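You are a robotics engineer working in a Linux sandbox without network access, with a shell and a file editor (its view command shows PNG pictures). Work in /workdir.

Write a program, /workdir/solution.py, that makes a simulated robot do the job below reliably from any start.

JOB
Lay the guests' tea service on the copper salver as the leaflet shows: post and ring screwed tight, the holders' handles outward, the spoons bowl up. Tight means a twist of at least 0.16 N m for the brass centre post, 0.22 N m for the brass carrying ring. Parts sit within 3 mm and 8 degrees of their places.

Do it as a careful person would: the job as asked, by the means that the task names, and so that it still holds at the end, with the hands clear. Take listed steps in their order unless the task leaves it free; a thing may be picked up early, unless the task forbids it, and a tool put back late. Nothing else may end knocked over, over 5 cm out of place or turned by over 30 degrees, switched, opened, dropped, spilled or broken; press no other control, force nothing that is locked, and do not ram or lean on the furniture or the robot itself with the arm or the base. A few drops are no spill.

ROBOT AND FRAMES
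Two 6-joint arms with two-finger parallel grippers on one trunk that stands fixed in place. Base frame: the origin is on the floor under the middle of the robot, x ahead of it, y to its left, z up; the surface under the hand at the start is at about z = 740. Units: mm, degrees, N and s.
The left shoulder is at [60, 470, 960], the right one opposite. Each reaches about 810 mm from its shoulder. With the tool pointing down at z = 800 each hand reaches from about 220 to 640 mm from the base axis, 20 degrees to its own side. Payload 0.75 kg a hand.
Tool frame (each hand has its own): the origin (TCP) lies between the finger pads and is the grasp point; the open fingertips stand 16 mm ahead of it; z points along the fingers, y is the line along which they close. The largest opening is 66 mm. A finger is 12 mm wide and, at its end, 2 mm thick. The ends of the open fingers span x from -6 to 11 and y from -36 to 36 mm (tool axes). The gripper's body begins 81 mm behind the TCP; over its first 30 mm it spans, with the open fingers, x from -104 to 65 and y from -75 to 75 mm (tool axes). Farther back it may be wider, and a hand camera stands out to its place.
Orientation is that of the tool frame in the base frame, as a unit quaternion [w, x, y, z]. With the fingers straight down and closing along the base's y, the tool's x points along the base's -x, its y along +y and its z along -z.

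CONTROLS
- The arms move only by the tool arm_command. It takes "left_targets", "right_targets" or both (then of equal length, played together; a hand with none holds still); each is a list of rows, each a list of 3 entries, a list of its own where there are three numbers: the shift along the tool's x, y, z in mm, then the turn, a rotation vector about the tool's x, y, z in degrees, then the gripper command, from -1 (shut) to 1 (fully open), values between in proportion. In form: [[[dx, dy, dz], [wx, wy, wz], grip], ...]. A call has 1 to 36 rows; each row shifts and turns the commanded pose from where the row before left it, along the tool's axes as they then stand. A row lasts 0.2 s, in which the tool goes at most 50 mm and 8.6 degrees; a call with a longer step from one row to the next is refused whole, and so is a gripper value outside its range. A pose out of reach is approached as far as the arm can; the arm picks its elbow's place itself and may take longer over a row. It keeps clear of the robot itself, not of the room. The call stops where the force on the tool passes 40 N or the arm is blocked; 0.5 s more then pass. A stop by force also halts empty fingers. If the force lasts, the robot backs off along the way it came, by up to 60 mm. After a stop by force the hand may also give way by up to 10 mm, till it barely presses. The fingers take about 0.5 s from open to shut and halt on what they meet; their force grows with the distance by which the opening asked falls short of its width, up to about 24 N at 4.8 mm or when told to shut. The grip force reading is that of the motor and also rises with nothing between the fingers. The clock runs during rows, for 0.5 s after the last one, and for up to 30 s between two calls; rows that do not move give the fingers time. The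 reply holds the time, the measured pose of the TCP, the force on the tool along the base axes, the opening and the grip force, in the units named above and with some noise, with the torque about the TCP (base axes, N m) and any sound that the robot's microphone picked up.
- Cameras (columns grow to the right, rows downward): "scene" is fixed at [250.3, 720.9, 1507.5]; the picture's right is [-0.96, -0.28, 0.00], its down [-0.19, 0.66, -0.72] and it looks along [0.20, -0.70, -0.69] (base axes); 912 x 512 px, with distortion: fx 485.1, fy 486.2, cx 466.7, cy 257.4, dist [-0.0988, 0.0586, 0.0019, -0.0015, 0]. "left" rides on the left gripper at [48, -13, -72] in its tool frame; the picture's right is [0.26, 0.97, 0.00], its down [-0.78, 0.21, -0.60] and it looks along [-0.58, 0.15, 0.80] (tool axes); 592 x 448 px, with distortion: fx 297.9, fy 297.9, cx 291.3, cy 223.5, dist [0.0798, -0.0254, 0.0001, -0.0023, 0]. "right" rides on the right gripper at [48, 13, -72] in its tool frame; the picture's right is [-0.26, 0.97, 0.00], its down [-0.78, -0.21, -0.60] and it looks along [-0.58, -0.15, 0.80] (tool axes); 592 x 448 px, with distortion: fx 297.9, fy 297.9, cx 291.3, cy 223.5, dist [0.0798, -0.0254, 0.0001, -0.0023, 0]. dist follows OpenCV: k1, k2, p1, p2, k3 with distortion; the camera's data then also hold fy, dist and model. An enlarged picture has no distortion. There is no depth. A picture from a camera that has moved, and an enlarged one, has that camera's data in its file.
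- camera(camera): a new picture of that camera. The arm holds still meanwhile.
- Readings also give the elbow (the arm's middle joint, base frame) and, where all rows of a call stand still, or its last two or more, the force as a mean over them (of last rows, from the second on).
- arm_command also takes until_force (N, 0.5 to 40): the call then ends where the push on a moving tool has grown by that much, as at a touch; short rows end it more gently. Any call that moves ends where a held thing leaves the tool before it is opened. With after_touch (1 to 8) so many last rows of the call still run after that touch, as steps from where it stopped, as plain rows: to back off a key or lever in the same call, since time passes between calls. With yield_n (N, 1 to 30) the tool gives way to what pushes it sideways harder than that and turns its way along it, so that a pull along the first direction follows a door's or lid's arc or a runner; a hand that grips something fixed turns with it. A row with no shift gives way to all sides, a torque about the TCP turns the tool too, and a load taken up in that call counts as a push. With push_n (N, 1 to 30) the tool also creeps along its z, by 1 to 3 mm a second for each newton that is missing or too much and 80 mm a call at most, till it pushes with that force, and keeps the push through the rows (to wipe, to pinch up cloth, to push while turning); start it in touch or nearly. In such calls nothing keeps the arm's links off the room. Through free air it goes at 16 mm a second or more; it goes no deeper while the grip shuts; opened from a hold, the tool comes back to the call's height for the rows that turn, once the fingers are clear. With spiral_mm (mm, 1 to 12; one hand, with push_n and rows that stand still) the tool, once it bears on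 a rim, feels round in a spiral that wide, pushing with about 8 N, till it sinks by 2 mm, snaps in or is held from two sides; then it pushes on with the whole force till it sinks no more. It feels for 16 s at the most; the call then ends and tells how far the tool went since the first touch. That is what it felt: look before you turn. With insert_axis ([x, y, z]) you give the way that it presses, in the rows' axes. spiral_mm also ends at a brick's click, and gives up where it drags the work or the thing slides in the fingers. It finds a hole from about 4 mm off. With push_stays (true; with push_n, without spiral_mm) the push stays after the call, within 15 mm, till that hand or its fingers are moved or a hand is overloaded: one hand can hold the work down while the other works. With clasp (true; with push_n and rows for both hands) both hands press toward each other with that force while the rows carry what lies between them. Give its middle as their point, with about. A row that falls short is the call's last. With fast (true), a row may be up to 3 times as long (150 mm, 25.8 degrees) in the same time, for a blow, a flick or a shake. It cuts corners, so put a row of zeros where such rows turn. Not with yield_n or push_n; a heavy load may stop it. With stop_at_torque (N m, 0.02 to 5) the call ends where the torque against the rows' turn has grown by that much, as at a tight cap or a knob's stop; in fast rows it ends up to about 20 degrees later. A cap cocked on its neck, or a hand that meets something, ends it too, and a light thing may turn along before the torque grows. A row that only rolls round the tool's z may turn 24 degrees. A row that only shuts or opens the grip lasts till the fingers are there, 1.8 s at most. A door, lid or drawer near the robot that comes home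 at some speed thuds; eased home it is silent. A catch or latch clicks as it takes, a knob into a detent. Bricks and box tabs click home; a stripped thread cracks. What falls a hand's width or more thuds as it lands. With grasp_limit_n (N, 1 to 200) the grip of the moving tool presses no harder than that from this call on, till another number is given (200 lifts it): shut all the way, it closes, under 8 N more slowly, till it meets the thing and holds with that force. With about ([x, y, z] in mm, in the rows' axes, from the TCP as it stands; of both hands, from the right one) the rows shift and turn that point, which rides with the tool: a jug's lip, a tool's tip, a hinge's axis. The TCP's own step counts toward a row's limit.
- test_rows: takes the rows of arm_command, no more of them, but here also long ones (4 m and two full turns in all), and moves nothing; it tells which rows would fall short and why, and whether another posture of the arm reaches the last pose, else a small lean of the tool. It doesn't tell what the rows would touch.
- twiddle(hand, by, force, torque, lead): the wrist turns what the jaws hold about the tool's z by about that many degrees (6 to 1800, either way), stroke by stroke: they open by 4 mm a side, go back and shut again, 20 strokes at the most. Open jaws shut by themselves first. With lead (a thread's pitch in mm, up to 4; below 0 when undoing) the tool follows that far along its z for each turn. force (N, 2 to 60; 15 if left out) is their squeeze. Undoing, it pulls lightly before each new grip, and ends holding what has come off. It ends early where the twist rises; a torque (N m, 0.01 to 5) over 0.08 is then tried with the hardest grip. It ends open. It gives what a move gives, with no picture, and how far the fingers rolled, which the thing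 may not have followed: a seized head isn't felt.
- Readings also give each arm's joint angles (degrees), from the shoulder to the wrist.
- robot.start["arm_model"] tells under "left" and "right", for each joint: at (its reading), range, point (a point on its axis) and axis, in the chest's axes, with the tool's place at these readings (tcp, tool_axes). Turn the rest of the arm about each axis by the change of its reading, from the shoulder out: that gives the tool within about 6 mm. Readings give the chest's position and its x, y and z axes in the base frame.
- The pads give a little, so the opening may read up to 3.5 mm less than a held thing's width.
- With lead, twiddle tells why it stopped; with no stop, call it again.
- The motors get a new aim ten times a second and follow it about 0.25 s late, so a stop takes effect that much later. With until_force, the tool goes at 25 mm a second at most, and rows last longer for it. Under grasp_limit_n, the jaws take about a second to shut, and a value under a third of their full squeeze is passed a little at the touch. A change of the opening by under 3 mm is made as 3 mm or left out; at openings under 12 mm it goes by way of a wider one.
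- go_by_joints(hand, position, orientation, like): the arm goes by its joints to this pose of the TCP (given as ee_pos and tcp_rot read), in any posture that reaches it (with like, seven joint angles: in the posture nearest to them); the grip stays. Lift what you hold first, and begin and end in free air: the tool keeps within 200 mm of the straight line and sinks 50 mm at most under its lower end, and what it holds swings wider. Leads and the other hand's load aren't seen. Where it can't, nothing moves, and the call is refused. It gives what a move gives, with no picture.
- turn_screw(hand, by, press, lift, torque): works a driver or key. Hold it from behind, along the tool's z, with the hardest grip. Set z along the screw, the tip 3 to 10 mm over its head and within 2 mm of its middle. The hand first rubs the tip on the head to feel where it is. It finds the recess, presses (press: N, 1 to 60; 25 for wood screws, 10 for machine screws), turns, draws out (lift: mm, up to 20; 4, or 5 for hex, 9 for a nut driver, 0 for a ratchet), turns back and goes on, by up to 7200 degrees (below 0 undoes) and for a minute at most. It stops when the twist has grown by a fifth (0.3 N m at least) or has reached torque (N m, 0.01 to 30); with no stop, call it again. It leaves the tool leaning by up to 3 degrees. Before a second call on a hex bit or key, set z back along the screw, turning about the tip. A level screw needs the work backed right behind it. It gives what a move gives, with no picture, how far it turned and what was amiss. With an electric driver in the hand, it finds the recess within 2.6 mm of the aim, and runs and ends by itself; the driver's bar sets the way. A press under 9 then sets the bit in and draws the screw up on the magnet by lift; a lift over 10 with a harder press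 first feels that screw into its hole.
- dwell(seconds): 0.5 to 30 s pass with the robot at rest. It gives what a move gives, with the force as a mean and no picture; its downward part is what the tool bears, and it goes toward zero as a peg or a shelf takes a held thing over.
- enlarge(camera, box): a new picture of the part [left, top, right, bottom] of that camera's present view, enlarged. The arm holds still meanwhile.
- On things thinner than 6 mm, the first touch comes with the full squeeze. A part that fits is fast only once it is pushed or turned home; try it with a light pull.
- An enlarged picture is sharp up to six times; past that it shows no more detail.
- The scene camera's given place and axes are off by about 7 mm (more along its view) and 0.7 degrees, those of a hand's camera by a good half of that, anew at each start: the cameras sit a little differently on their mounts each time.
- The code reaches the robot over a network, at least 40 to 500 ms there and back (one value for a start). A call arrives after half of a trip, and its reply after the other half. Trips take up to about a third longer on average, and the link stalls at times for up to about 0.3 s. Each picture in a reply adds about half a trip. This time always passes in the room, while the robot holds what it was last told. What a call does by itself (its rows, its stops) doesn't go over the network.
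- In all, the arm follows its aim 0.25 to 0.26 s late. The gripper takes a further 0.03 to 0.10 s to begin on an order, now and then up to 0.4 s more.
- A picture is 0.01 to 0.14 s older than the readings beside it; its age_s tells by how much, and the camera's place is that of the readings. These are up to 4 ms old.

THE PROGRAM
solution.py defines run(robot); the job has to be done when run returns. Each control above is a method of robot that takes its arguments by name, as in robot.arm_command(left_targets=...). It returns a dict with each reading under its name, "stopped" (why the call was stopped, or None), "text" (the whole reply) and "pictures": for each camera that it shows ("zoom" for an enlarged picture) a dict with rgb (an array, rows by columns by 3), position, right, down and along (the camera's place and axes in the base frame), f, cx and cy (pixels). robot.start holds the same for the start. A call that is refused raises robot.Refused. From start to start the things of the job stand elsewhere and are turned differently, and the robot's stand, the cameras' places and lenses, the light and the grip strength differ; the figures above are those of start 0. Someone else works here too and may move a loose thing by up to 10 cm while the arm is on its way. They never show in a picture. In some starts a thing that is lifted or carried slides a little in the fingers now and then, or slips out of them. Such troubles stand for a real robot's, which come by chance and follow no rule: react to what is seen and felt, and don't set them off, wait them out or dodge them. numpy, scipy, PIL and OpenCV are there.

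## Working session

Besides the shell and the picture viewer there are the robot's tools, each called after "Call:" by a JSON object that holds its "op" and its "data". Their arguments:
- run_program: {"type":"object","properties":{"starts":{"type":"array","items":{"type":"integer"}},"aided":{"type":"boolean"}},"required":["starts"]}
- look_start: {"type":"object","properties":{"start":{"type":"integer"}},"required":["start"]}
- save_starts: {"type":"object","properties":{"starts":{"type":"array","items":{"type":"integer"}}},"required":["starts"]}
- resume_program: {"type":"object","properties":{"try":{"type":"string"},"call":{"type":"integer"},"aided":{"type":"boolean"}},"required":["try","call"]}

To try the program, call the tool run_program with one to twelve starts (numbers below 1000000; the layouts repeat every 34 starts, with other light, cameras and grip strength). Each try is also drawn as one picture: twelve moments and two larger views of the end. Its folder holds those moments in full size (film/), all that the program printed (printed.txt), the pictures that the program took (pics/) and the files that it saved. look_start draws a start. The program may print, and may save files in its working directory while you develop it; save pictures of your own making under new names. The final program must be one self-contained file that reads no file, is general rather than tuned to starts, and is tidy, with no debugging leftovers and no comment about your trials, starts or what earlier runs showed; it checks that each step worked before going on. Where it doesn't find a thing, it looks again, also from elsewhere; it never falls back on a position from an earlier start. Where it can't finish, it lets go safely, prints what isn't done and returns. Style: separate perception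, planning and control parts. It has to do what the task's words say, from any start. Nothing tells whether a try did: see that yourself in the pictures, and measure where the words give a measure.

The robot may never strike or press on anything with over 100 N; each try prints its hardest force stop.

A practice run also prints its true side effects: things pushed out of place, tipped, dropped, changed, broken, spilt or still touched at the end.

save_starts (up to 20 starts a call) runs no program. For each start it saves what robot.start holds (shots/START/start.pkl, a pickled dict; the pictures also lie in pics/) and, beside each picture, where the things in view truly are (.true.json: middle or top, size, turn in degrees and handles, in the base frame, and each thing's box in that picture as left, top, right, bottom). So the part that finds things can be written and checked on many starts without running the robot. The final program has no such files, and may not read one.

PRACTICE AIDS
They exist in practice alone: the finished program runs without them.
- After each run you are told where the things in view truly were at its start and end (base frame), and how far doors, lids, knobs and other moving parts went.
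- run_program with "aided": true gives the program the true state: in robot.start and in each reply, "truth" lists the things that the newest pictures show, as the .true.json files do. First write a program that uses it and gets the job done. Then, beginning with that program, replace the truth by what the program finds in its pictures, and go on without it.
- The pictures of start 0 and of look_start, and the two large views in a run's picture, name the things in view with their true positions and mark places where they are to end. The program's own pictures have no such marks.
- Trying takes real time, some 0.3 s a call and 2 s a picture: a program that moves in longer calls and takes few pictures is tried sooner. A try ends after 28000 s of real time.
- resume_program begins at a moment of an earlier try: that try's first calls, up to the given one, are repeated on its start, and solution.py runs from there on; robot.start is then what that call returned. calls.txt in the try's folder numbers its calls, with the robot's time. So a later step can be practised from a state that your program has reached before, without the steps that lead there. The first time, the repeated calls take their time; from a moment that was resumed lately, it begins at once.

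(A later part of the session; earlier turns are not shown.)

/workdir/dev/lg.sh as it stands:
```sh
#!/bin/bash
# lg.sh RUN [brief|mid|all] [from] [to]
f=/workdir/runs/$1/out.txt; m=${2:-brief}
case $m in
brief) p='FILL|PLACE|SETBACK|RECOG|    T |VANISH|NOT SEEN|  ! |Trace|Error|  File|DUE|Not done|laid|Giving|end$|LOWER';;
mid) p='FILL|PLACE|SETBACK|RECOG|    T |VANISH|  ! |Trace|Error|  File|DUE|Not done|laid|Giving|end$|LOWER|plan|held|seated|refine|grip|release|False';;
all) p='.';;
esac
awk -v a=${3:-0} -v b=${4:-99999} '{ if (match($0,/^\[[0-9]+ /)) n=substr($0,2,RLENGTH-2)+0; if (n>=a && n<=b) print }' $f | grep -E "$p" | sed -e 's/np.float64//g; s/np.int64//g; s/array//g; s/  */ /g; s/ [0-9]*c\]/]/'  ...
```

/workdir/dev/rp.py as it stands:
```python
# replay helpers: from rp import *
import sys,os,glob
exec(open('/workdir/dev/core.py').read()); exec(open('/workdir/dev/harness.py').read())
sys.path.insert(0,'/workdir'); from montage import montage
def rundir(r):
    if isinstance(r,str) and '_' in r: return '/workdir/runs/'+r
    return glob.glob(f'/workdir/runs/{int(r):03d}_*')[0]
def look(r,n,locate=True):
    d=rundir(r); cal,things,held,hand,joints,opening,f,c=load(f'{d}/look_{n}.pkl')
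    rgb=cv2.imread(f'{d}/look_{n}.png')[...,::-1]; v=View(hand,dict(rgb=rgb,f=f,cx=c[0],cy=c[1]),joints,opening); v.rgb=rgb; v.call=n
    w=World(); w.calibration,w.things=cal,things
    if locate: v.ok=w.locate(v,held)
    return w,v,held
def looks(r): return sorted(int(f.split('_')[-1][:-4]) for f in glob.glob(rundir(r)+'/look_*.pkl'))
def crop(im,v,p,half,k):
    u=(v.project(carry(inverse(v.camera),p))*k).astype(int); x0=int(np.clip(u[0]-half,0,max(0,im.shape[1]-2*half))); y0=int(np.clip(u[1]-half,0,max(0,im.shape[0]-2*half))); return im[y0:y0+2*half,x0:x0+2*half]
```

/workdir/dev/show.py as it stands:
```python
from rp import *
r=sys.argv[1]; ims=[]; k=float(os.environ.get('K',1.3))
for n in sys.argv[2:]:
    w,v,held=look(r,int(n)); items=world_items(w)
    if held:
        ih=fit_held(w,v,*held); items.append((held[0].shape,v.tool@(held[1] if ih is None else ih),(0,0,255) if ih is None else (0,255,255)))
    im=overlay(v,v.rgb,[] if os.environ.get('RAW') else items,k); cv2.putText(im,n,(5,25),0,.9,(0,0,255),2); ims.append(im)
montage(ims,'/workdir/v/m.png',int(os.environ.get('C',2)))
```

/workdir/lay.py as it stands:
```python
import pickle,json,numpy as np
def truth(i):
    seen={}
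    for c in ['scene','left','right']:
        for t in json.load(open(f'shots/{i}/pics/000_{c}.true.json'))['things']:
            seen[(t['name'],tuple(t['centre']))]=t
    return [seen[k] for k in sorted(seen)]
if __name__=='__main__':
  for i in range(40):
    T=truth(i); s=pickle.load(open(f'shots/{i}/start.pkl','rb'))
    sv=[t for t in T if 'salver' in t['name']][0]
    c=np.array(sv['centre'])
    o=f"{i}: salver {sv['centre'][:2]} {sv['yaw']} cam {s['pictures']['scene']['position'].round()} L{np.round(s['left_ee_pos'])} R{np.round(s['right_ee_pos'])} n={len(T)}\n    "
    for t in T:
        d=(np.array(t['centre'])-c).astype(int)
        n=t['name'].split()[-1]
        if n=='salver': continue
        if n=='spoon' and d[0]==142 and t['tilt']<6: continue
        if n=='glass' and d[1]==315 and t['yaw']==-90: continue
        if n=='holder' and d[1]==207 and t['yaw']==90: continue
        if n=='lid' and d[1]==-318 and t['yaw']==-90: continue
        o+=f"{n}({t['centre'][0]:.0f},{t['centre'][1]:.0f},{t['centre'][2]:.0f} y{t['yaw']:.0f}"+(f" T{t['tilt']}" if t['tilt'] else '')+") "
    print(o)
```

View /workdir/v/m.png

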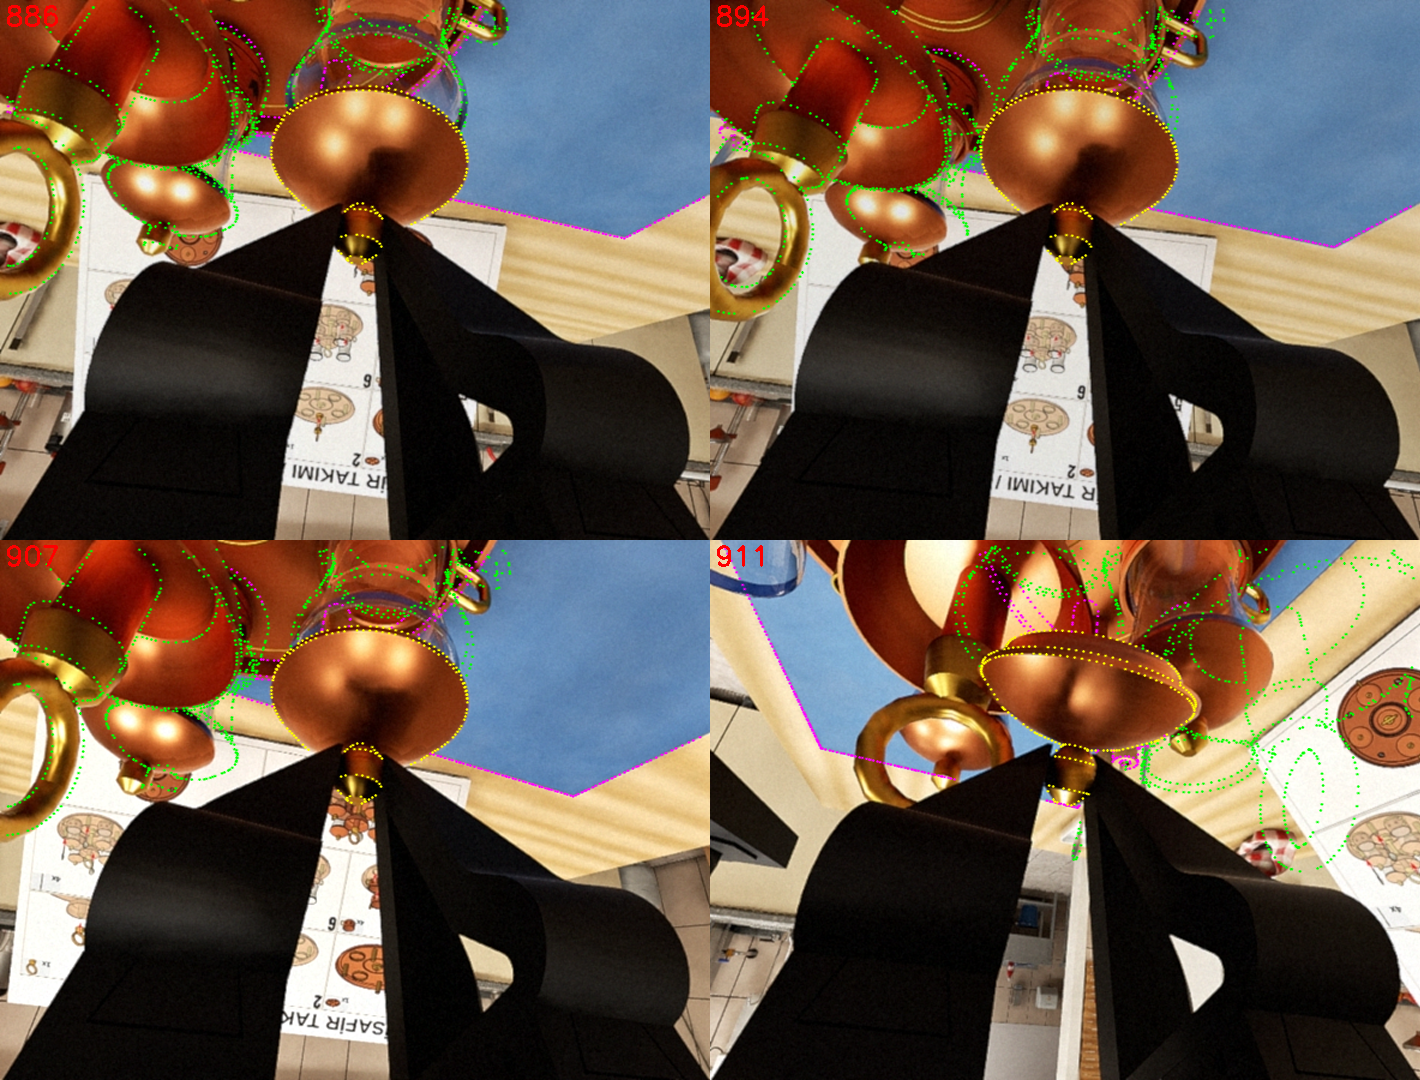

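```bash
cd /workdir; grep -E "locate (left|right) True|FILL|PLACE|LOWER|dip err|grip [0-9]+" runs/026_start7/out.txt | awk '/locate/ {match($0,/mat \[[^]]*\]/); s=substr($0,RSTART+5,RLENGTH-6); split(s,a," "); d=(a[4]-x)^2+(a[5]-y)^2+((a[6]-t)*1.4)^2; if (d>0.5) {print $1,$2,"salver",a[4],a[5],a[6]; x=a[4];y=a[5];t=a[6]}; next} /FILL|PLACE|LOWER|dip/ {print}' | sed -e 's/np.float64//g; s/  */ /g; s/ [0-9]*c\]/]/' | cut -c1-120 | sed -n 1,125p
```

```text
[19 41s salver -0.5 -0.72 0.
[45 116s] PLACE spoon None off [ 4.4 -101. -4.7] tilt 5.9 yaw 39
[45 116s] PLACE spoon None off [ -24.8 -131.1 -5.1] tilt 5.8 yaw 44
[45 116s] PLACE spoon None off [ -54.2 -160.6 -5.1] tilt 6.4 yaw 43
[45 116s] PLACE spoon None off [ -84.3 -190.2 -5. ] tilt 6.4 yaw 48
[45 116s] FILL post 0
[75 196s] dip err [ 0.53 -0.16 -0.51] F [-1.2, -2.5, 5.2]
[75 196s] LOWER short -0.5
[80 202s salver -0.25 -0.01 0.2
[80 202s] PLACE post None off [-130.8 -100.3 -12.2] tilt 0.4 yaw 22
[80 202s] FILL post 0
[86 219s salver 0.15 -0.65 0.08
[100 244s] dip err [-0.92 0.55 -4.65] F [-2.4, 3.7, 1.1]
[103 248s] LOWER short 4.2
[112 262s salver -0.27 -1.29 -0.01
[160 333s salver 0.27 -2.29 0.04
[188 374s salver 0.88 -2.76 0.25
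[216 414s salver 1.13 -3.34 -0.19
[230 431s] PLACE post 0 off [ 0.3 -0.2 -1.3] tilt 0.3 yaw -168
[230 431s] FILL dish 0
[257 482s] dip err [-0.56 0.91 -6.49] F [-2.2, 1.0, -0.2]
[261 488s] LOWER short 0.6
[266 492s salver 2.75 -2.79 -0.26
[266 492s] PLACE dish 0 off [ 0. 0.3 -0.3] tilt 0.6 yaw 1
[266 492s] FILL ring 0
[293 551s] dip err [0.03 0.29 0.11] F [-5.4, -5.2, 5.4]
[293 551s] LOWER short 0.1
[298 556s] PLACE ring None off [-127.4 -140.7 -126.1] tilt 0.5 yaw -119
[298 556s] FILL ring 0
[327 614s] dip err [ 0.39 0.09 -0.4 ] F [0.5, -0.9, 1.3]
[327 614s] LOWER short -0.4
[332 619s] PLACE ring None off [-128. -140.1 -126.6] tilt 1.6 yaw 1
[332 619s] FILL ring 0
[359 664s] dip err [-1.05 0.24 -4.6 ] F [-0.7, 1.0, 3.1]
[362 668s] LOWER short 4.1
[367 674s salver 3.63 -1.68 -0.53
[422 754s salver 4.02 -0.86 -0.42
[475 831s salver 4.4 0.31 -0.57
[509 878s] PLACE ring 0 off [-0.9 -0.7 -2.1] tilt 0.6 yaw -178
[509 878s] FILL holder 0
[530 923s] dip err [-0.33 1.22 -4.78] F [-7.6, 3.9, 1.7]
[531 924s] LOWER short -0.5
[536 929s salver 4.45 -0.2 -0.03
[536 929s] PLACE holder 0 off [ 1.3 -0.2 -2.1] tilt 2.6 yaw -2
[536 929s] FILL holder 3
[557 974s] dip err [-0.48 0.98 -3.35] F [-1.1, 1.2, 0.9]
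[558 975s] LOWER short -0.6
[563 980s] PLACE holder 3 off [-0.6 -0.7 -0.9] tilt 0.6 yaw -0
[563 980s] FILL holder 1
[585 1020s] dip err [-0.9 0.62 -1.94] F [-1.5, -0.1, 4.4]
[586 1021s] LOWER short -0.3
[591 1026s salver 3.17 0.11 -0.26
[591 1026s] PLACE holder 1 off [-0.2 -0.8 -1. ] tilt 1.4 yaw 0
[591 1026s] FILL holder 2
[612 1067s] dip err [ 0.59 -0.46 -0.19] F [-4.3, 7.1, 5.2]
[612 1067s] LOWER short -0.2
[617 1072s salver 3.21 -0.75 -0.35
[617 1072s] PLACE holder None off [117.2 -94.9 -4.8] tilt 2.2 yaw -31
[617 1072s] FILL holder 2
[636 1112s] dip err [ 0.48 -0.71 -4.71] F [-2.8, -7.3, 2.0]
[637 1113s] LOWER short -0.7
[642 1118s salver 4.75 -0.49 -0.48
[642 1118s] PLACE holder 2 off [-0.9 -0.9 -0.9] tilt 0.3 yaw 0
[642 1118s] FILL glass 0
[663 1160s] dip err [-0.66 0.89 -3.76] F [-0.9, 0.9, 1.2]
[665 1163s] LOWER short -1.7
[670 1168s salver 3.98 -0.18 -0.54
[670 1168s] PLACE glass 0 off [ 1.2 -0.7 -1.9] tilt 0.5 yaw -75
[670 1168s] FILL glass 3
[694 1215s] dip err [-0.91 1.73 -6.07] F [-2.4, 3.2, 0.1]
[696 1218s] LOWER short -0.9
[701 1222s salver 3.95 -1.27 -0.55
[701 1222s] PLACE glass 3 off [-0.5 0. -0.9] tilt 0.7 yaw -90
[701 1222s] FILL glass 1
[721 1265s] dip err [-0.9 0.68 -4.17] F [0.1, -0.4, 0.9]
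[723 1268s] LOWER short -0.5
[728 1272s] PLACE glass 1 off [-0.3 -0.6 -0.8] tilt 0.5 yaw 105
[728 1272s] FILL glass 2
[747 1310s] dip err [-0.91 1.43 -4.32] F [1.3, -0.2, 1.6]
[749 1312s] LOWER short -1.0
[754 1317s] PLACE glass 2 off [-0.4 -0.2 -1.4] tilt 0.1 yaw 105
[754 1317s] FILL lid 0
[773 1356s salver 3.54 -0.12 -0.63
[785 1373s] dip err [-0.87 -0.55 -4.6 ] F [-1.6, -1.9, 0.8]
[786 1374s] LOWER short -0.8
[791 1380s salver 4.44 0.2 -1.5
[791 1380s] PLACE lid 0 off [-0.8 1.7 -1.4] tilt 0.5 yaw -22
[791 1380s] FILL lid 3
[811 1417s] dip err [-0.67 -1.2 -4.7 ] F [-1.2, -2.4, 1.1]
[812 1418s] LOWER short -1.0
[817 1423s salver 4.46 0.78 -0.39
[817 1423s] PLACE lid 3 off [-0.1 -1.5 -0.4] tilt 1.0 yaw -135
[817 1423s] FILL lid 1
[840 1462s] dip err [-0.18 -0.25 -0.65] F [0.7, 0.3, 5.0]
[840 1462s] LOWER short -0.7
[845 1467s] PLACE lid None off [ 80.4 -119.3 -98.8] tilt 0.2 yaw 106
[845 1467s] FILL lid 1
[867 1510s] dip err [ 0.16 -0.18 -1.9 ] F [-4.8, 8.3, 2.4]
[867 1510s] LOWER short -1.9
[871 1515s] FILL lid 1
[886 1544s salver 4.16 -0.21 5.69
[890 1550s] dip err [-0.18 -0.55 -1.44] F [-5.3, 3.6, 5.8]
[892 1552s] LOWER short 3.6
[902 1567s] dip err [ 0.18 -1.66 -1.64] F [-4.3, 4.0, 7.1]
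[905 1571s] LOWER short 3.2
[907 1572s salver 99.95 13.33 110.2
```

```bash
cd /workdir; ls runs/026_start7/film runs/026_start7 | grep -v look_ | head -70 | tr '\n' ' '; echo; tail -30 runs/026_start7/printed.txt | cut -c1-400; sed -n '805,830p;880,895p' runs/026_start7/calls.txt | cut -c1-150
```

```text
runs/026_start7: calls.txt film film.png out.txt pics printed.txt solution.py state_230.pkl state_266.pkl state_298.pkl state_332.pkl state_45.pkl state_509.pkl state_536.pkl state_563.pkl state_591.pkl state_617.pkl state_642.pkl state_670.pkl state_701.pkl state_728.pkl state_754.pkl state_791.pkl state_80.pkl state_817.pkl state_845.pkl state_871.pkl  runs/026_start7/film: 00_0s.png 01_35s.png 02_93s.png 03_172s.png 04_279s.png 05_384s.png 06_596s.png 07_816s.png 08_1005s.png 09_1178s.png 10_1452s.png 11_1619s.png 
805 1409.2 s arm_command
806 1409.5 s enlarge
807 1411.5 s arm_command
808 1412.8 s arm_command
809 1414.2 s arm_command
810 1415.6 s arm_command
811 1417.1 s arm_command
812 1418.0 s arm_command
813 1419.0 s arm_command
814 1420.1 s arm_command
815 1422.0 s arm_command
816 1423.1 s arm_command
817 1423.3 s enlarge
818 1428.0 s arm_command
819 1429.8 s arm_command
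820 1430.0 s enlarge
821 1431.9 s arm_command
822 1433.5 s arm_command
823 1433.8 s enlarge
824 1435.7 s arm_command
825 1438.2 s arm_command
826 1439.3 s arm_command
827 1440.7 s arm_command
828 1440.9 s enlarge
829 1443.1 s arm_command
830 1446.9 s arm_command
880 1532.2 s arm_command
881 1532.4 s enlarge
882 1535.8 s arm_command
883 1541.0 s arm_command
884 1543.9 s arm_command
885 1544.2 s enlarge
886 1546.1 s arm_command
887 1546.3 s enlarge
888 1548.3 s arm_command
889 1549.9 s arm_command
890 1550.8 s arm_command
891 1551.8 s arm_command
892 1553.5 s arm_command
893 1553.7 s enlarge
894 1556.7 s arm_command
895 1557.0 s enlarge
```

```bash
cd /workdir; ls runs/026_start7/look_8*.png | tr '\n' ' '; K=0.8 C=3 python3 dev/show.py 026_start7 817 823 832 837 845 850 875 882 888
```

```text
runs/026_start7/look_80.png runs/026_start7/look_802.png runs/026_start7/look_806.png runs/026_start7/look_817.png runs/026_start7/look_820.png runs/026_start7/look_823.png runs/026_start7/look_828.png runs/026_start7/look_83.png runs/026_start7/look_832.png runs/026_start7/look_845.png runs/026_start7/look_850.png runs/026_start7/look_853.png runs/026_start7/look_857.png runs/026_start7/look_859.png runs/026_start7/look_86.png runs/026_start7/look_864.png runs/026_start7/look_875.png runs/026_start7/look_878.png runs/026_start7/look_882.png runs/026_start7/look_886.png runs/026_start7/look_888.png runs/026_start7/look_894.png runs/026_start7/look_896.png Traceback (most recent call last):
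  File "/workdir/dev/show.py", line 4, in <module>
    w,v,held=look(r,int(n)); items=world_items(w)
             ~~~~^^^^^^^^^^
  File "/workdir/dev/rp.py", line 9, in look
    d=rundir(r); cal,things,held,hand,joints,opening,f,c=load(f'{d}/look_{n}.pkl')
                                                         ~~~~^^^^^^^^^^^^^^^^^^^^^
  File "<string>", line 16, in load
FileNotFoundError: [Errno 2] No such file or directory: '/workdir/runs/026_start7/look_837.pkl'
```

```bash
cd /workdir; K=0.85 C=3 python3 dev/show.py 026_start7 817 820 828 832 845 850 875 882 888; W=170 dev/lg.sh 026_start7 all 813 850
```

```text
[814 1420s] grip 29.0 gap 28.6 0.1
[815 1422s] slide 70.0 err [-0.33 -0.51 0.26] [ 0.08 -0.16 0. ] F [2.7, 2.2, 0.9]
[816 1423s] grip 40 gap 39.6 0.0
[817 1423s] locate right True mat [437.25 121.86 0.28 4.46 0.78 -0.39] trim [-0.16 0.51 -0.25 -0.05 -0.09 0.03] tool [431. 35. 926.]
[817 1423s] seated lid [440.4 42.8 848.8] t1.0 y135 moved [-2. -1. 0.6] sup 0.81 [[165.0, 199.0]]
[817 1423s] PLACE lid 3 off [-0.1 -1.5 -0.4] tilt 1.0 yaw -135
[817 1423s] checkpoint 817
[817 1423s] FILL lid 1
[817 1423s] plan ('lid', '[ 405.9 -215.8 752.7] t0.8 y-1', 'right', (4.0), ([322.01, -36.7 , 752. ]))
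[817 1423s] grip ((9), 'w', (13), ([ 409.43, -215.85, 791.7 ]), ([-0.01, -0. , -1. ]))
[820 1430s] locate right True mat [437.25 121.86 0.28 4.46 0.78 -0.39] trim [ 0.27 0.31 0.45 -0.02 0.08 -0.07] tool [ 409. -215. 833.]
[820 1430s] refine lid [ 406.5 -216.1 751.6] t0.2 y-1 moved [ 0.7 -0.3 -1.2] sup 0.93 [[175.0, 185.0]]
[820 1430s] grip ((9), 'w', (13), ([ 409.4 , -216.09, 790.59]), ([ 0., -0., -1.]))
[821 1432s] slide 70.0 err [ 1.04 -0.86 0.51] [ 0.16 -0.08 0.17] F [-0.4, 0.0, 0.5]
[822 1434s] slide 70.0 err [ 0.12 -1.15 0.69] [ 0.18 0.07 -0.21] F [0.0, -0.4, -0.4]
[823 1434s] locate right True mat [437.25 121.86 0.28 4.46 0.78 -0.39] trim [ 0.08 0.66 0.28 -0.04 0.04 -0.08] tool [ 410. -217. 809.]
[823 1434s] refine lid [ 406.3 -216.2 752. ] t0.5 y-1 moved [-0.2 -0. 0.4] sup 0.93 [[189.0, 198.0]]
[824 1436s] settle 1 err [ 0.38 -0.14 0.34]
[825 1438s] slide 22.0 err [0.44 0.2 0.37] [ 0.02 -0.11 -0.33] F [4.0, 2.2, -1.5]
[825 1438s] settle 0 err [0.44 0.2 0.37]
[826 1439s] grip 0 gap 11.6 33.0
[827 1441s] slide 70.0 err [-0.01 -0.06 -0.29] [0.05 0.05 0. ] F [1.5, 1.2, -0.4]
[828 1441s] locate right True mat [437.26 121.87 0.28 4.46 0.78 -0.39] trim [ 0.22 0.37 0.45 -0.02 0.08 -0.1 ] tool [ 409. -216. 803.]
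[828 1441s] held lid change [-0.3 -0.2 -0.2 -0.1 -0.3 -0.4] foot [ 2.9 -0.1 39.3] [ 406.4 -216.5 763.7] t0.4 y90 sup 0.88 [[141.0, 157.0]] gap 11.6
[828 1441s] release (None, '[322. -36.7 752. ] t0.0 y15', ([-0., 0., -1.]))
[832 1450s] locate right True mat [437.26 121.87 0.28 4.45 0.78 -0.39] trim [ 0.05 -0.13 -0.03 0.01 0.01 -0.01] tool [322. -39. 804.]
[832 1450s] held lid change [-0.4 0.1 0.2 0.1 0.5 0.3] foot [ 2.8 -0. 39.5] [321.5 -36.1 764.4] t0.6 y15 sup 0.9 [[146.0, 158.0]] gap 11.6
[832 1450s] release (None, '[322. -36.7 752. ] t0.0 y15', ([ 0., -0., -1.]))
[839 1460s] settle 6 err [1.46 2.44 7.74]
[840 1462s] dip err [-0.18 -0.25 -0.65] F [0.7, 0.3, 5.0]
[840 1462s] LOWER short -0.7
[842 1464s] grip 29.0 gap 28.5 0.1
[843 1465s] slide 70.0 err [ 0.16 -0.49 0.02] [ 0.05 -0.07 0.04] F [-1.7, -2.7, -1.5]
[844 1467s] grip 40 gap 40.5 0.0
[845 1467s] locate right False mat [437.26 121.87 0.28 4.45 0.78 -0.39] trim [ 0. 0. 0. -0. 0. -0.] tool [323. -40. 831.]
[845 1467s] refine lid [322.1 -37.5 750.4] t0.2 y16 moved [ 0.3 -0.5 -0.9] sup 0.94 [[180.0, 188.0]]
[845 1467s] PLACE lid None off [ 80.4 -119.3 -98.8] tilt 0.2 yaw 106
[845 1467s] checkpoint 845
[845 1467s] FILL lid 1
[845 1467s] plan ('lid', '[322.1 -37.5 750.4] t0.2 y16', 'left', (0.0), None)
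[847 1475s] grip ((9), 'w', (13), ([319.08, -38.37, 789.34]), ([ 0., 0., -1.]))
[850 1484s] locate left False mat [437.26 121.87 0.28 4.45 0.78 -0.39] trim [ 0. 0. 0. 0. 0. -0.] tool [319. -37. 829.]
[850 1484s] refine lid [322.1 -37.8 749.7] t0.3 y16 moved [-0. -0.3 -0.7] sup 0.93 [[163.0, 171.0]]
[850 1484s] grip ((9), 'w', (13), ([319.04, -38.7 , 788.65]), ([ 0., 0., -1.]))
```

View /workdir/v/m.png

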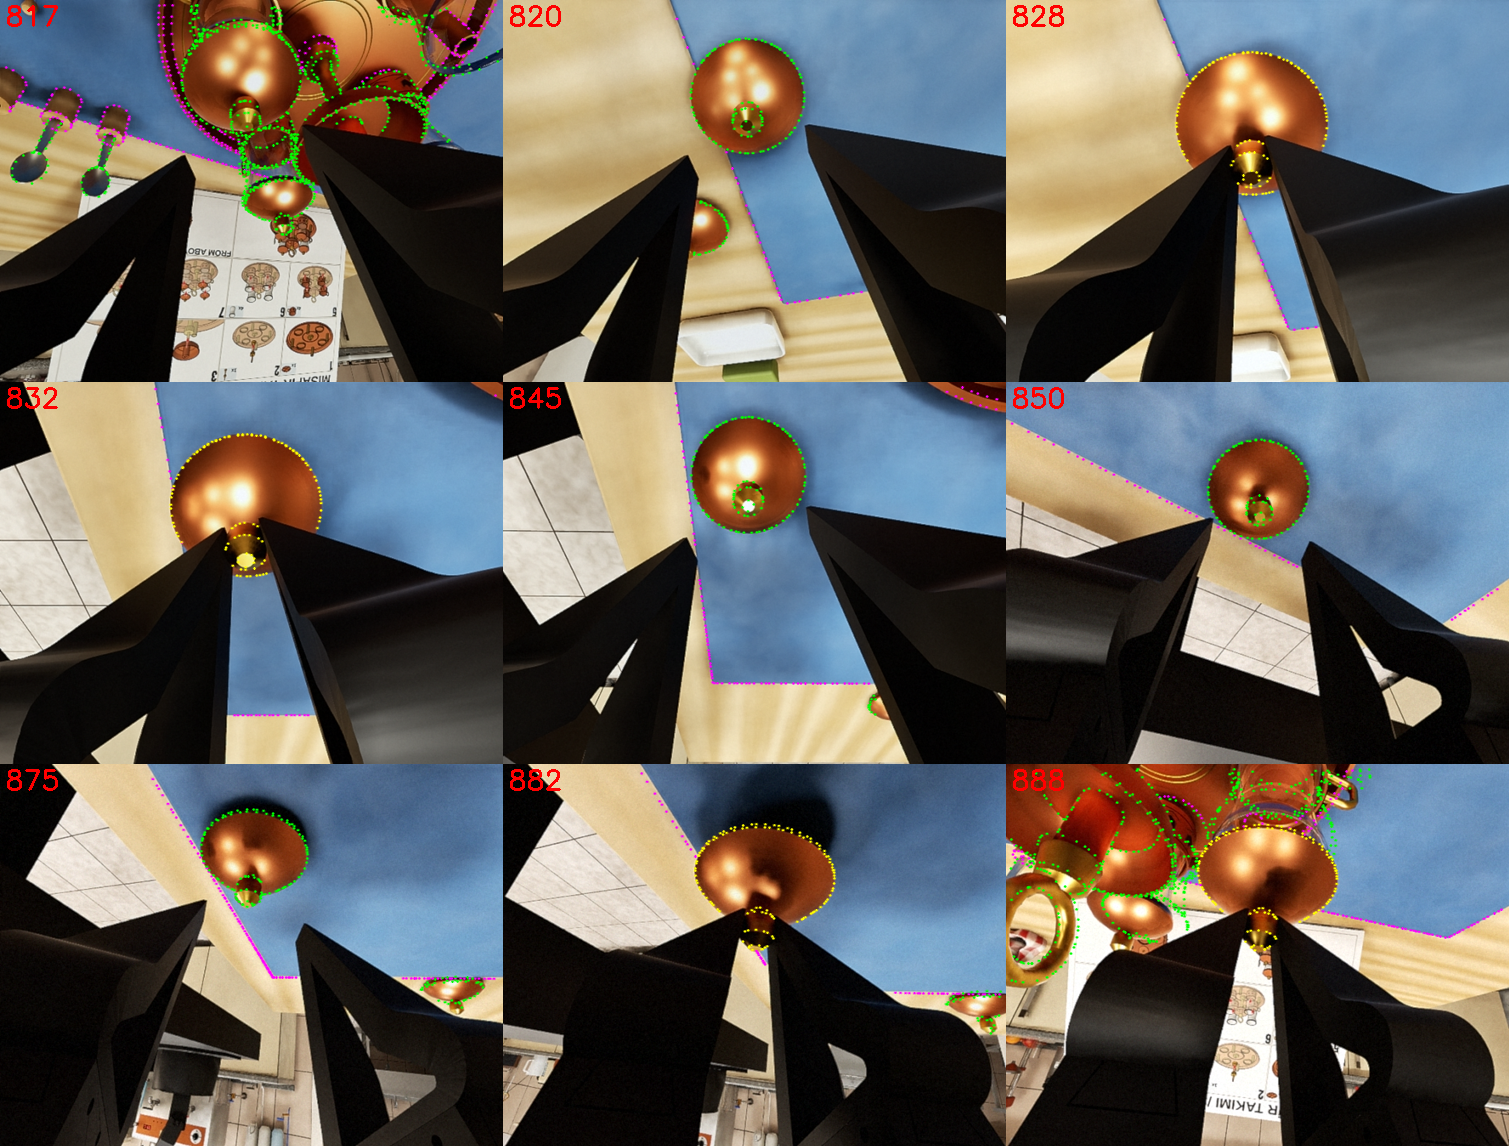

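```bash
cd /workdir; W=190 dev/lg.sh 026_start2 mid 84 118 | head -70; python3 lay.py | sed -n 1,40p | cut -c1-250 | head -12
```

```text
[91 251s] SETBACK the left arm refused: row 2 steps farther than a row can; nothing moved
[91 251s] FILL post 0
[91 251s] plan ('post', '[456.6 -81. 751.5] t0.5 y1', 'right', (4.0), ([253.59, 5.54, 752. ]))
[93 260s] grip ((9), 'w', (27.6), ([456.34, -80.45, 829.46]), ([ 0. , -0.01, -1. ]))
[95 265s] refine post [456.9 -81.4 751.9] t0.2 y-8 moved [ 0.3 -0.4 0.5] sup 0.7 [[128.0, 179.0]]
[95 265s] grip ((9), 'w', (27.6), ([457.11, -81.34, 829.94]), ([-0., -0., -1.]))
[98 269s] refine post [457. -81.4 751.8] t0.3 y-6 moved [ 0.2 0. -0.2] sup 0.79 [[221.0, 276.0]]
[103 277s] grip 0 gap 27.0 32.7
[105 278s] held post change [-0. 0.1 0.2 0.4 0.2 -0. ] foot [ 0.2 -0.6 77.7] [454.9 -83.3 760.5] t0.4 y-143 sup 0.74 [[240.0, 320.0]] gap 27.0
[105 278s] release None
[105 278s] SETBACK there is no way to put the post down
[106 278s] held post change [-0. -0. 0. -0. 0. 0.] foot [ 0.2 -0.5 77.7] [454.9 -83.3 760.6] t0.4 y-143 sup 0.77 [[248.0, 320.0]] gap 27.0
[106 278s] release None
[106 278s] SETBACK there is no way to put the post down
[107 278s] held post change [ 0. 0. -0. 0. -0. -0.] foot [ 0.2 -0.5 77.7] [454.9 -83.3 760.8] t0.4 y-143 sup 0.77 [[247.0, 318.0]] gap 27.0
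[107 278s] release None
[107 278s] SETBACK there is no way to put the post down
[108 278s] held post change [-0.1 -0.1 0.2 -0. 0.1 0. ] foot [ 0.2 -0.6 78. ] [454.9 -83.2 760.6] t0.4 y-143 sup 0.77 [[250.0, 320.0]] gap 27.0
[108 278s] release None
[108 278s] SETBACK there is no way to put the post down
[109 278s] held post change [ 0.1 0. -0.2 0. -0. -0. ] foot [ 0.2 -0.5 77.7] [455. -83.3 761. ] t0.4 y-143 sup 0.75 [[244.0, 320.0]] gap 27.0
[109 278s] release None
[109 278s] SETBACK there is no way to put the post down
[110 278s] held post change [-0. -0. -0. -0. 0. 0.] foot [ 0.3 -0.5 77.7] [455. -83.3 761.1] t0.4 y-143 sup 0.75 [[243.0, 320.0]] gap 27.0
[110 278s] release None
[110 278s] SETBACK there is no way to put the post down
[111 278s] held post change [-0. -0. 0.1 0. -0. 0. ] foot [ 0.3 -0.5 77.8] [455. -83.3 761.2] t0.4 y-143 sup 0.76 [[246.0, 320.0]] gap 27.0
[111 278s] release None
[111 278s] SETBACK there is no way to put the post down
[112 278s] held post change [-0. 0. 0.1 0. -0. 0. ] foot [ 0.2 -0.5 77.9] [455. -83.2 761.2] t0.4 y-143 sup 0.77 [[250.0, 320.0]] gap 27.0
[112 278s] release None
[112 278s] SETBACK there is no way to put the post down
[113 278s] held post change [ 0. 0. -0.1 -0. 0. -0. ] foot [ 0.2 -0.5 77.8] [455. -83.2 761.3] t0.4 y-143 sup 0.77 [[249.0, 320.0]] gap 27.0
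[113 278s] release None
[113 278s] SETBACK there is no way to put the post down
[114 278s] held post change [-0.1 -0.1 0.3 -0. 0.1 0. ] foot [ 0.2 -0.5 78.1] [455. -83.2 761.1] t0.5 y-143 sup 0.76 [[245.0, 320.0]] gap 27.0
[114 278s] release None
[114 278s] SETBACK there is no way to put the post down
[115 278s] held post change [ 0.1 0.1 -0.2 0. -0. -0. ] foot [ 0.2 -0.5 77.9] [455.1 -83.2 761.4] t0.4 y-143 sup 0.75 [[243.0, 320.0]] gap 27.0
[115 278s] release None
[115 278s] SETBACK there is no way to put the post down
[116 278s] held post change [-0. -0. 0. -0. 0. -0.1] foot [ 0.2 -0.5 77.9] [455.1 -83.2 761.5] t0.4 y-143 sup 0.77 [[250.0, 320.0]] gap 27.0
[116 278s] release None
[116 278s] SETBACK there is no way to put the post down
Not done: 1 x post, 1 x dish, 1 x ring, 4 x holder, 4 x glass, 4 x lid, 4 x spoon
[116 278s] end
0: salver [485.0, 70.0] -90.0 cam [ 250.  721. 1508.] L[ 288.   14. 1047.] R[ 325. -341. 1090.] n=16
    glass(352,373,795 y-81) lid(534,-326,758 y93) lid(607,-323,758 y92) dish(383,-135,769 y-90) 
1: salver [485.0, 120.0] -90.0 cam [  21.  850. 1395.] L[349.  42. 960.] R[ 400. -354. 1022.] n=16
    glass(365,533,783 y26) holder(332,309,774 y138) lid(346,-213,770 y20) lid(448,-162,770 y23) lid(619,-289,758 y89) dish(327,-95,767 y-4 T27) 
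2: salver [385.0, 120.0] -90.0 cam [-224. -549. 1413.] L[ 287.   19. 1042.] R[ 408. -383. 1059.] n=16
    glass(226,560,765 y-168 T86) lid(246,-224,770 y-69) lid(347,-193,770 y-88) lid(356,-266,761 y2 T7) dish(253,-77,769 y-4) 
3: salver [485.0, 220.0] -90.0 cam [ 260. 1016. 1464.] L[ 336.  106. 1030.] R[ 332. -118.  998.] n=16
    glass(332,669,765 y11 T86) lid(380,-106,770 y13) lid(493,-181,758 y-81) dish(339,22,769 y74) 
4: salver [485.0, 220.0] -90.0 cam [ 156. 1049. 1420.] L[ 371.  191. 1021.] R[ 321. -146. 1021.] n=16
    glass(367,672,765 y167 T86) glass(681,645,765 y-22 T86) holder(349,413,774 y58) lid(318,-96,765 y98 T21) lid(444,-178,758 y-177) dish(372,26,769 y-19) 
5: salver [385.0, 70.0] -90.0 cam [ -74. -494. 1622.] L[351.  20. 969.] R[ 322. -393. 1033.] n=16
    glass(229,515,765 y-153 T86) dish(283,-135,769 y-90) 
```

```bash
cd /workdir; W=190 dev/lg.sh 026_start0 brief 40 9999 | grep -v "    T " | head -50;  W=190 dev/lg.sh 026_start4 brief 0 9999 | grep -v " T " | head -30
```

```text
[48 99s] PLACE spoon None off [ 5.1 -100.9 -4.3] tilt 5.8 yaw 46
[48 99s] PLACE spoon None off [ -24.6 -131. -4.9] tilt 6.9 yaw 41
[48 99s] PLACE spoon None off [ -54.3 -160.2 -4.8] tilt 5.7 yaw 40
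[48 99s] PLACE spoon None off [ -84.5 -190.8 -4.7] tilt 5.1 yaw 43
[48 99s] RECOGNISE [-200. -445.] [262. 485.] False 19 views; missing [] 
 T spoon [626. -67. 804.] t6 None 
 T spoon [ 626. -109. 803.] t7 None 
 T spoon [ 625. -151. 803.] t6 None 
 T spoon [ 625. -194. 803.] t5 None 
 T holder [453. 263. 774.] t1 None 
 T holder [540. 262. 773.] t1 None 
 T holder [367. 264. 773.] t0 None 
 T holder [626. 262. 773.] t1 None 
 T dish [ 383. -136. 769.] t0 None 
 T lid [ 605. -326. 758.] t0 None 
 T lid [ 622. -250. 770.] t0 None 
 T lid [ 532. -328. 758.] t1 None 
 T lid [ 365. -249. 771.] t1 None 
 T glass [540. 383. 795.] t0 None 
 T glass [354. 371. 796.] t0 None 
 T glass [626. 381. 795.] t0 None 
 T glass [454. 383. 795.] t0 None 
 T post [ 556. -131. 814.] t0 None 
 T ring [467. -97. 759.] t98 None
[48 99s] FILL post 0
[79 174s] LOWER short -2.1
[84 179s] PLACE post None off [-131.7 -111.9 -12.1] tilt 0.2 yaw 1
[84 179s] FILL post 0
[108 221s] LOWER short 3.4
[141 266s] SETBACK the left arm refused: row 1 steps farther than a row can; nothing moved
[144 271s] FILL post 0
[219 379s] SETBACK the left arm refused: row 1 steps farther than a row can; nothing moved
[222 384s] FILL post 0
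[245 417s] SETBACK the left arm refused: row 1 steps farther than a row can; nothing moved
[248 422s] FILL post 0
[270 452s] PLACE post 0 off [ 1.5 -1.1 -2.5] tilt 0.2 yaw -51
[270 452s] FILL dish 0
[296 499s] LOWER short 0.1
[301 503s] PLACE dish 0 off [-0.3 -0.1 -0.4] tilt 0.5 yaw -60
[301 503s] FILL ring 0
[325 554s] LOWER short -0.7
[330 559s] PLACE ring None off [-113. -170.2 -146.7] tilt 99.1 yaw 61
[330 559s] FILL ring 0
[330 559s] SETBACK there is no ring to be had
[330 559s] FILL ring 0
[330 559s] SETBACK there is no ring to be had
[330 559s] FILL ring 0
[330 559s] SETBACK there is no ring to be had
[330 559s] FILL ring 0
[330 559s] SETBACK there is no ring to be had
[48 116s] PLACE spoon None off [ -24.8 -131.3 -5.3] tilt 3.1 yaw 19
[48 116s] PLACE spoon None off [ -54.7 -160.8 -5.7] tilt 3.8 yaw 51
[48 116s] PLACE spoon None off [ -84.3 -190.5 -4.5] tilt 4.4 yaw 51
[48 116s] RECOGNISE [-200. -445.] [262. 485.] False 19 views; missing ['spoon'] 
[83 230s] PLACE spoon None off [ 4.4 -101.4 -4.6] tilt 5.7 yaw 44
[83 230s] RECOGNISE [-200. -445.] [262. 485.] False 31 views; missing [] 
[83 230s] FILL post 0
[120 297s] LOWER short -0.4
[125 302s] PLACE post None off [-132.6 -256.9 -11.6] tilt 0.5 yaw -5
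[125 302s] FILL post 0
[145 328s] SETBACK the left arm refused: row 2 steps farther than a row can; nothing moved
[148 331s] SETBACK the left arm refused: row 2 steps farther than a row can; nothing moved
[151 333s] SETBACK the left arm refused: row 2 steps farther than a row can; nothing moved
[154 335s] SETBACK the left arm refused: row 2 steps farther than a row can; nothing moved
[157 336s] SETBACK the left arm refused: row 2 steps farther than a row can; nothing moved
[160 338s] SETBACK the left arm refused: row 2 steps farther than a row can; nothing moved
[163 340s] SETBACK the left arm refused: row 2 steps farther than a row can; nothing moved
[166 342s] SETBACK the left arm refused: row 2 steps farther than a row can; nothing moved
[169 344s] SETBACK the left arm refused: row 2 steps farther than a row can; nothing moved
[172 346s] SETBACK the left arm refused: row 2 steps farther than a row can; nothing moved
[175 348s] SETBACK the left arm refused: row 2 steps farther than a row can; nothing moved
[178 350s] SETBACK the left arm refused: row 2 steps farther than a row can; nothing moved
Not done: 1 x post, 1 x dish, 1 x ring, 4 x holder, 4 x glass, 4 x lid, 4 x spoon
[178 350s] end
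```

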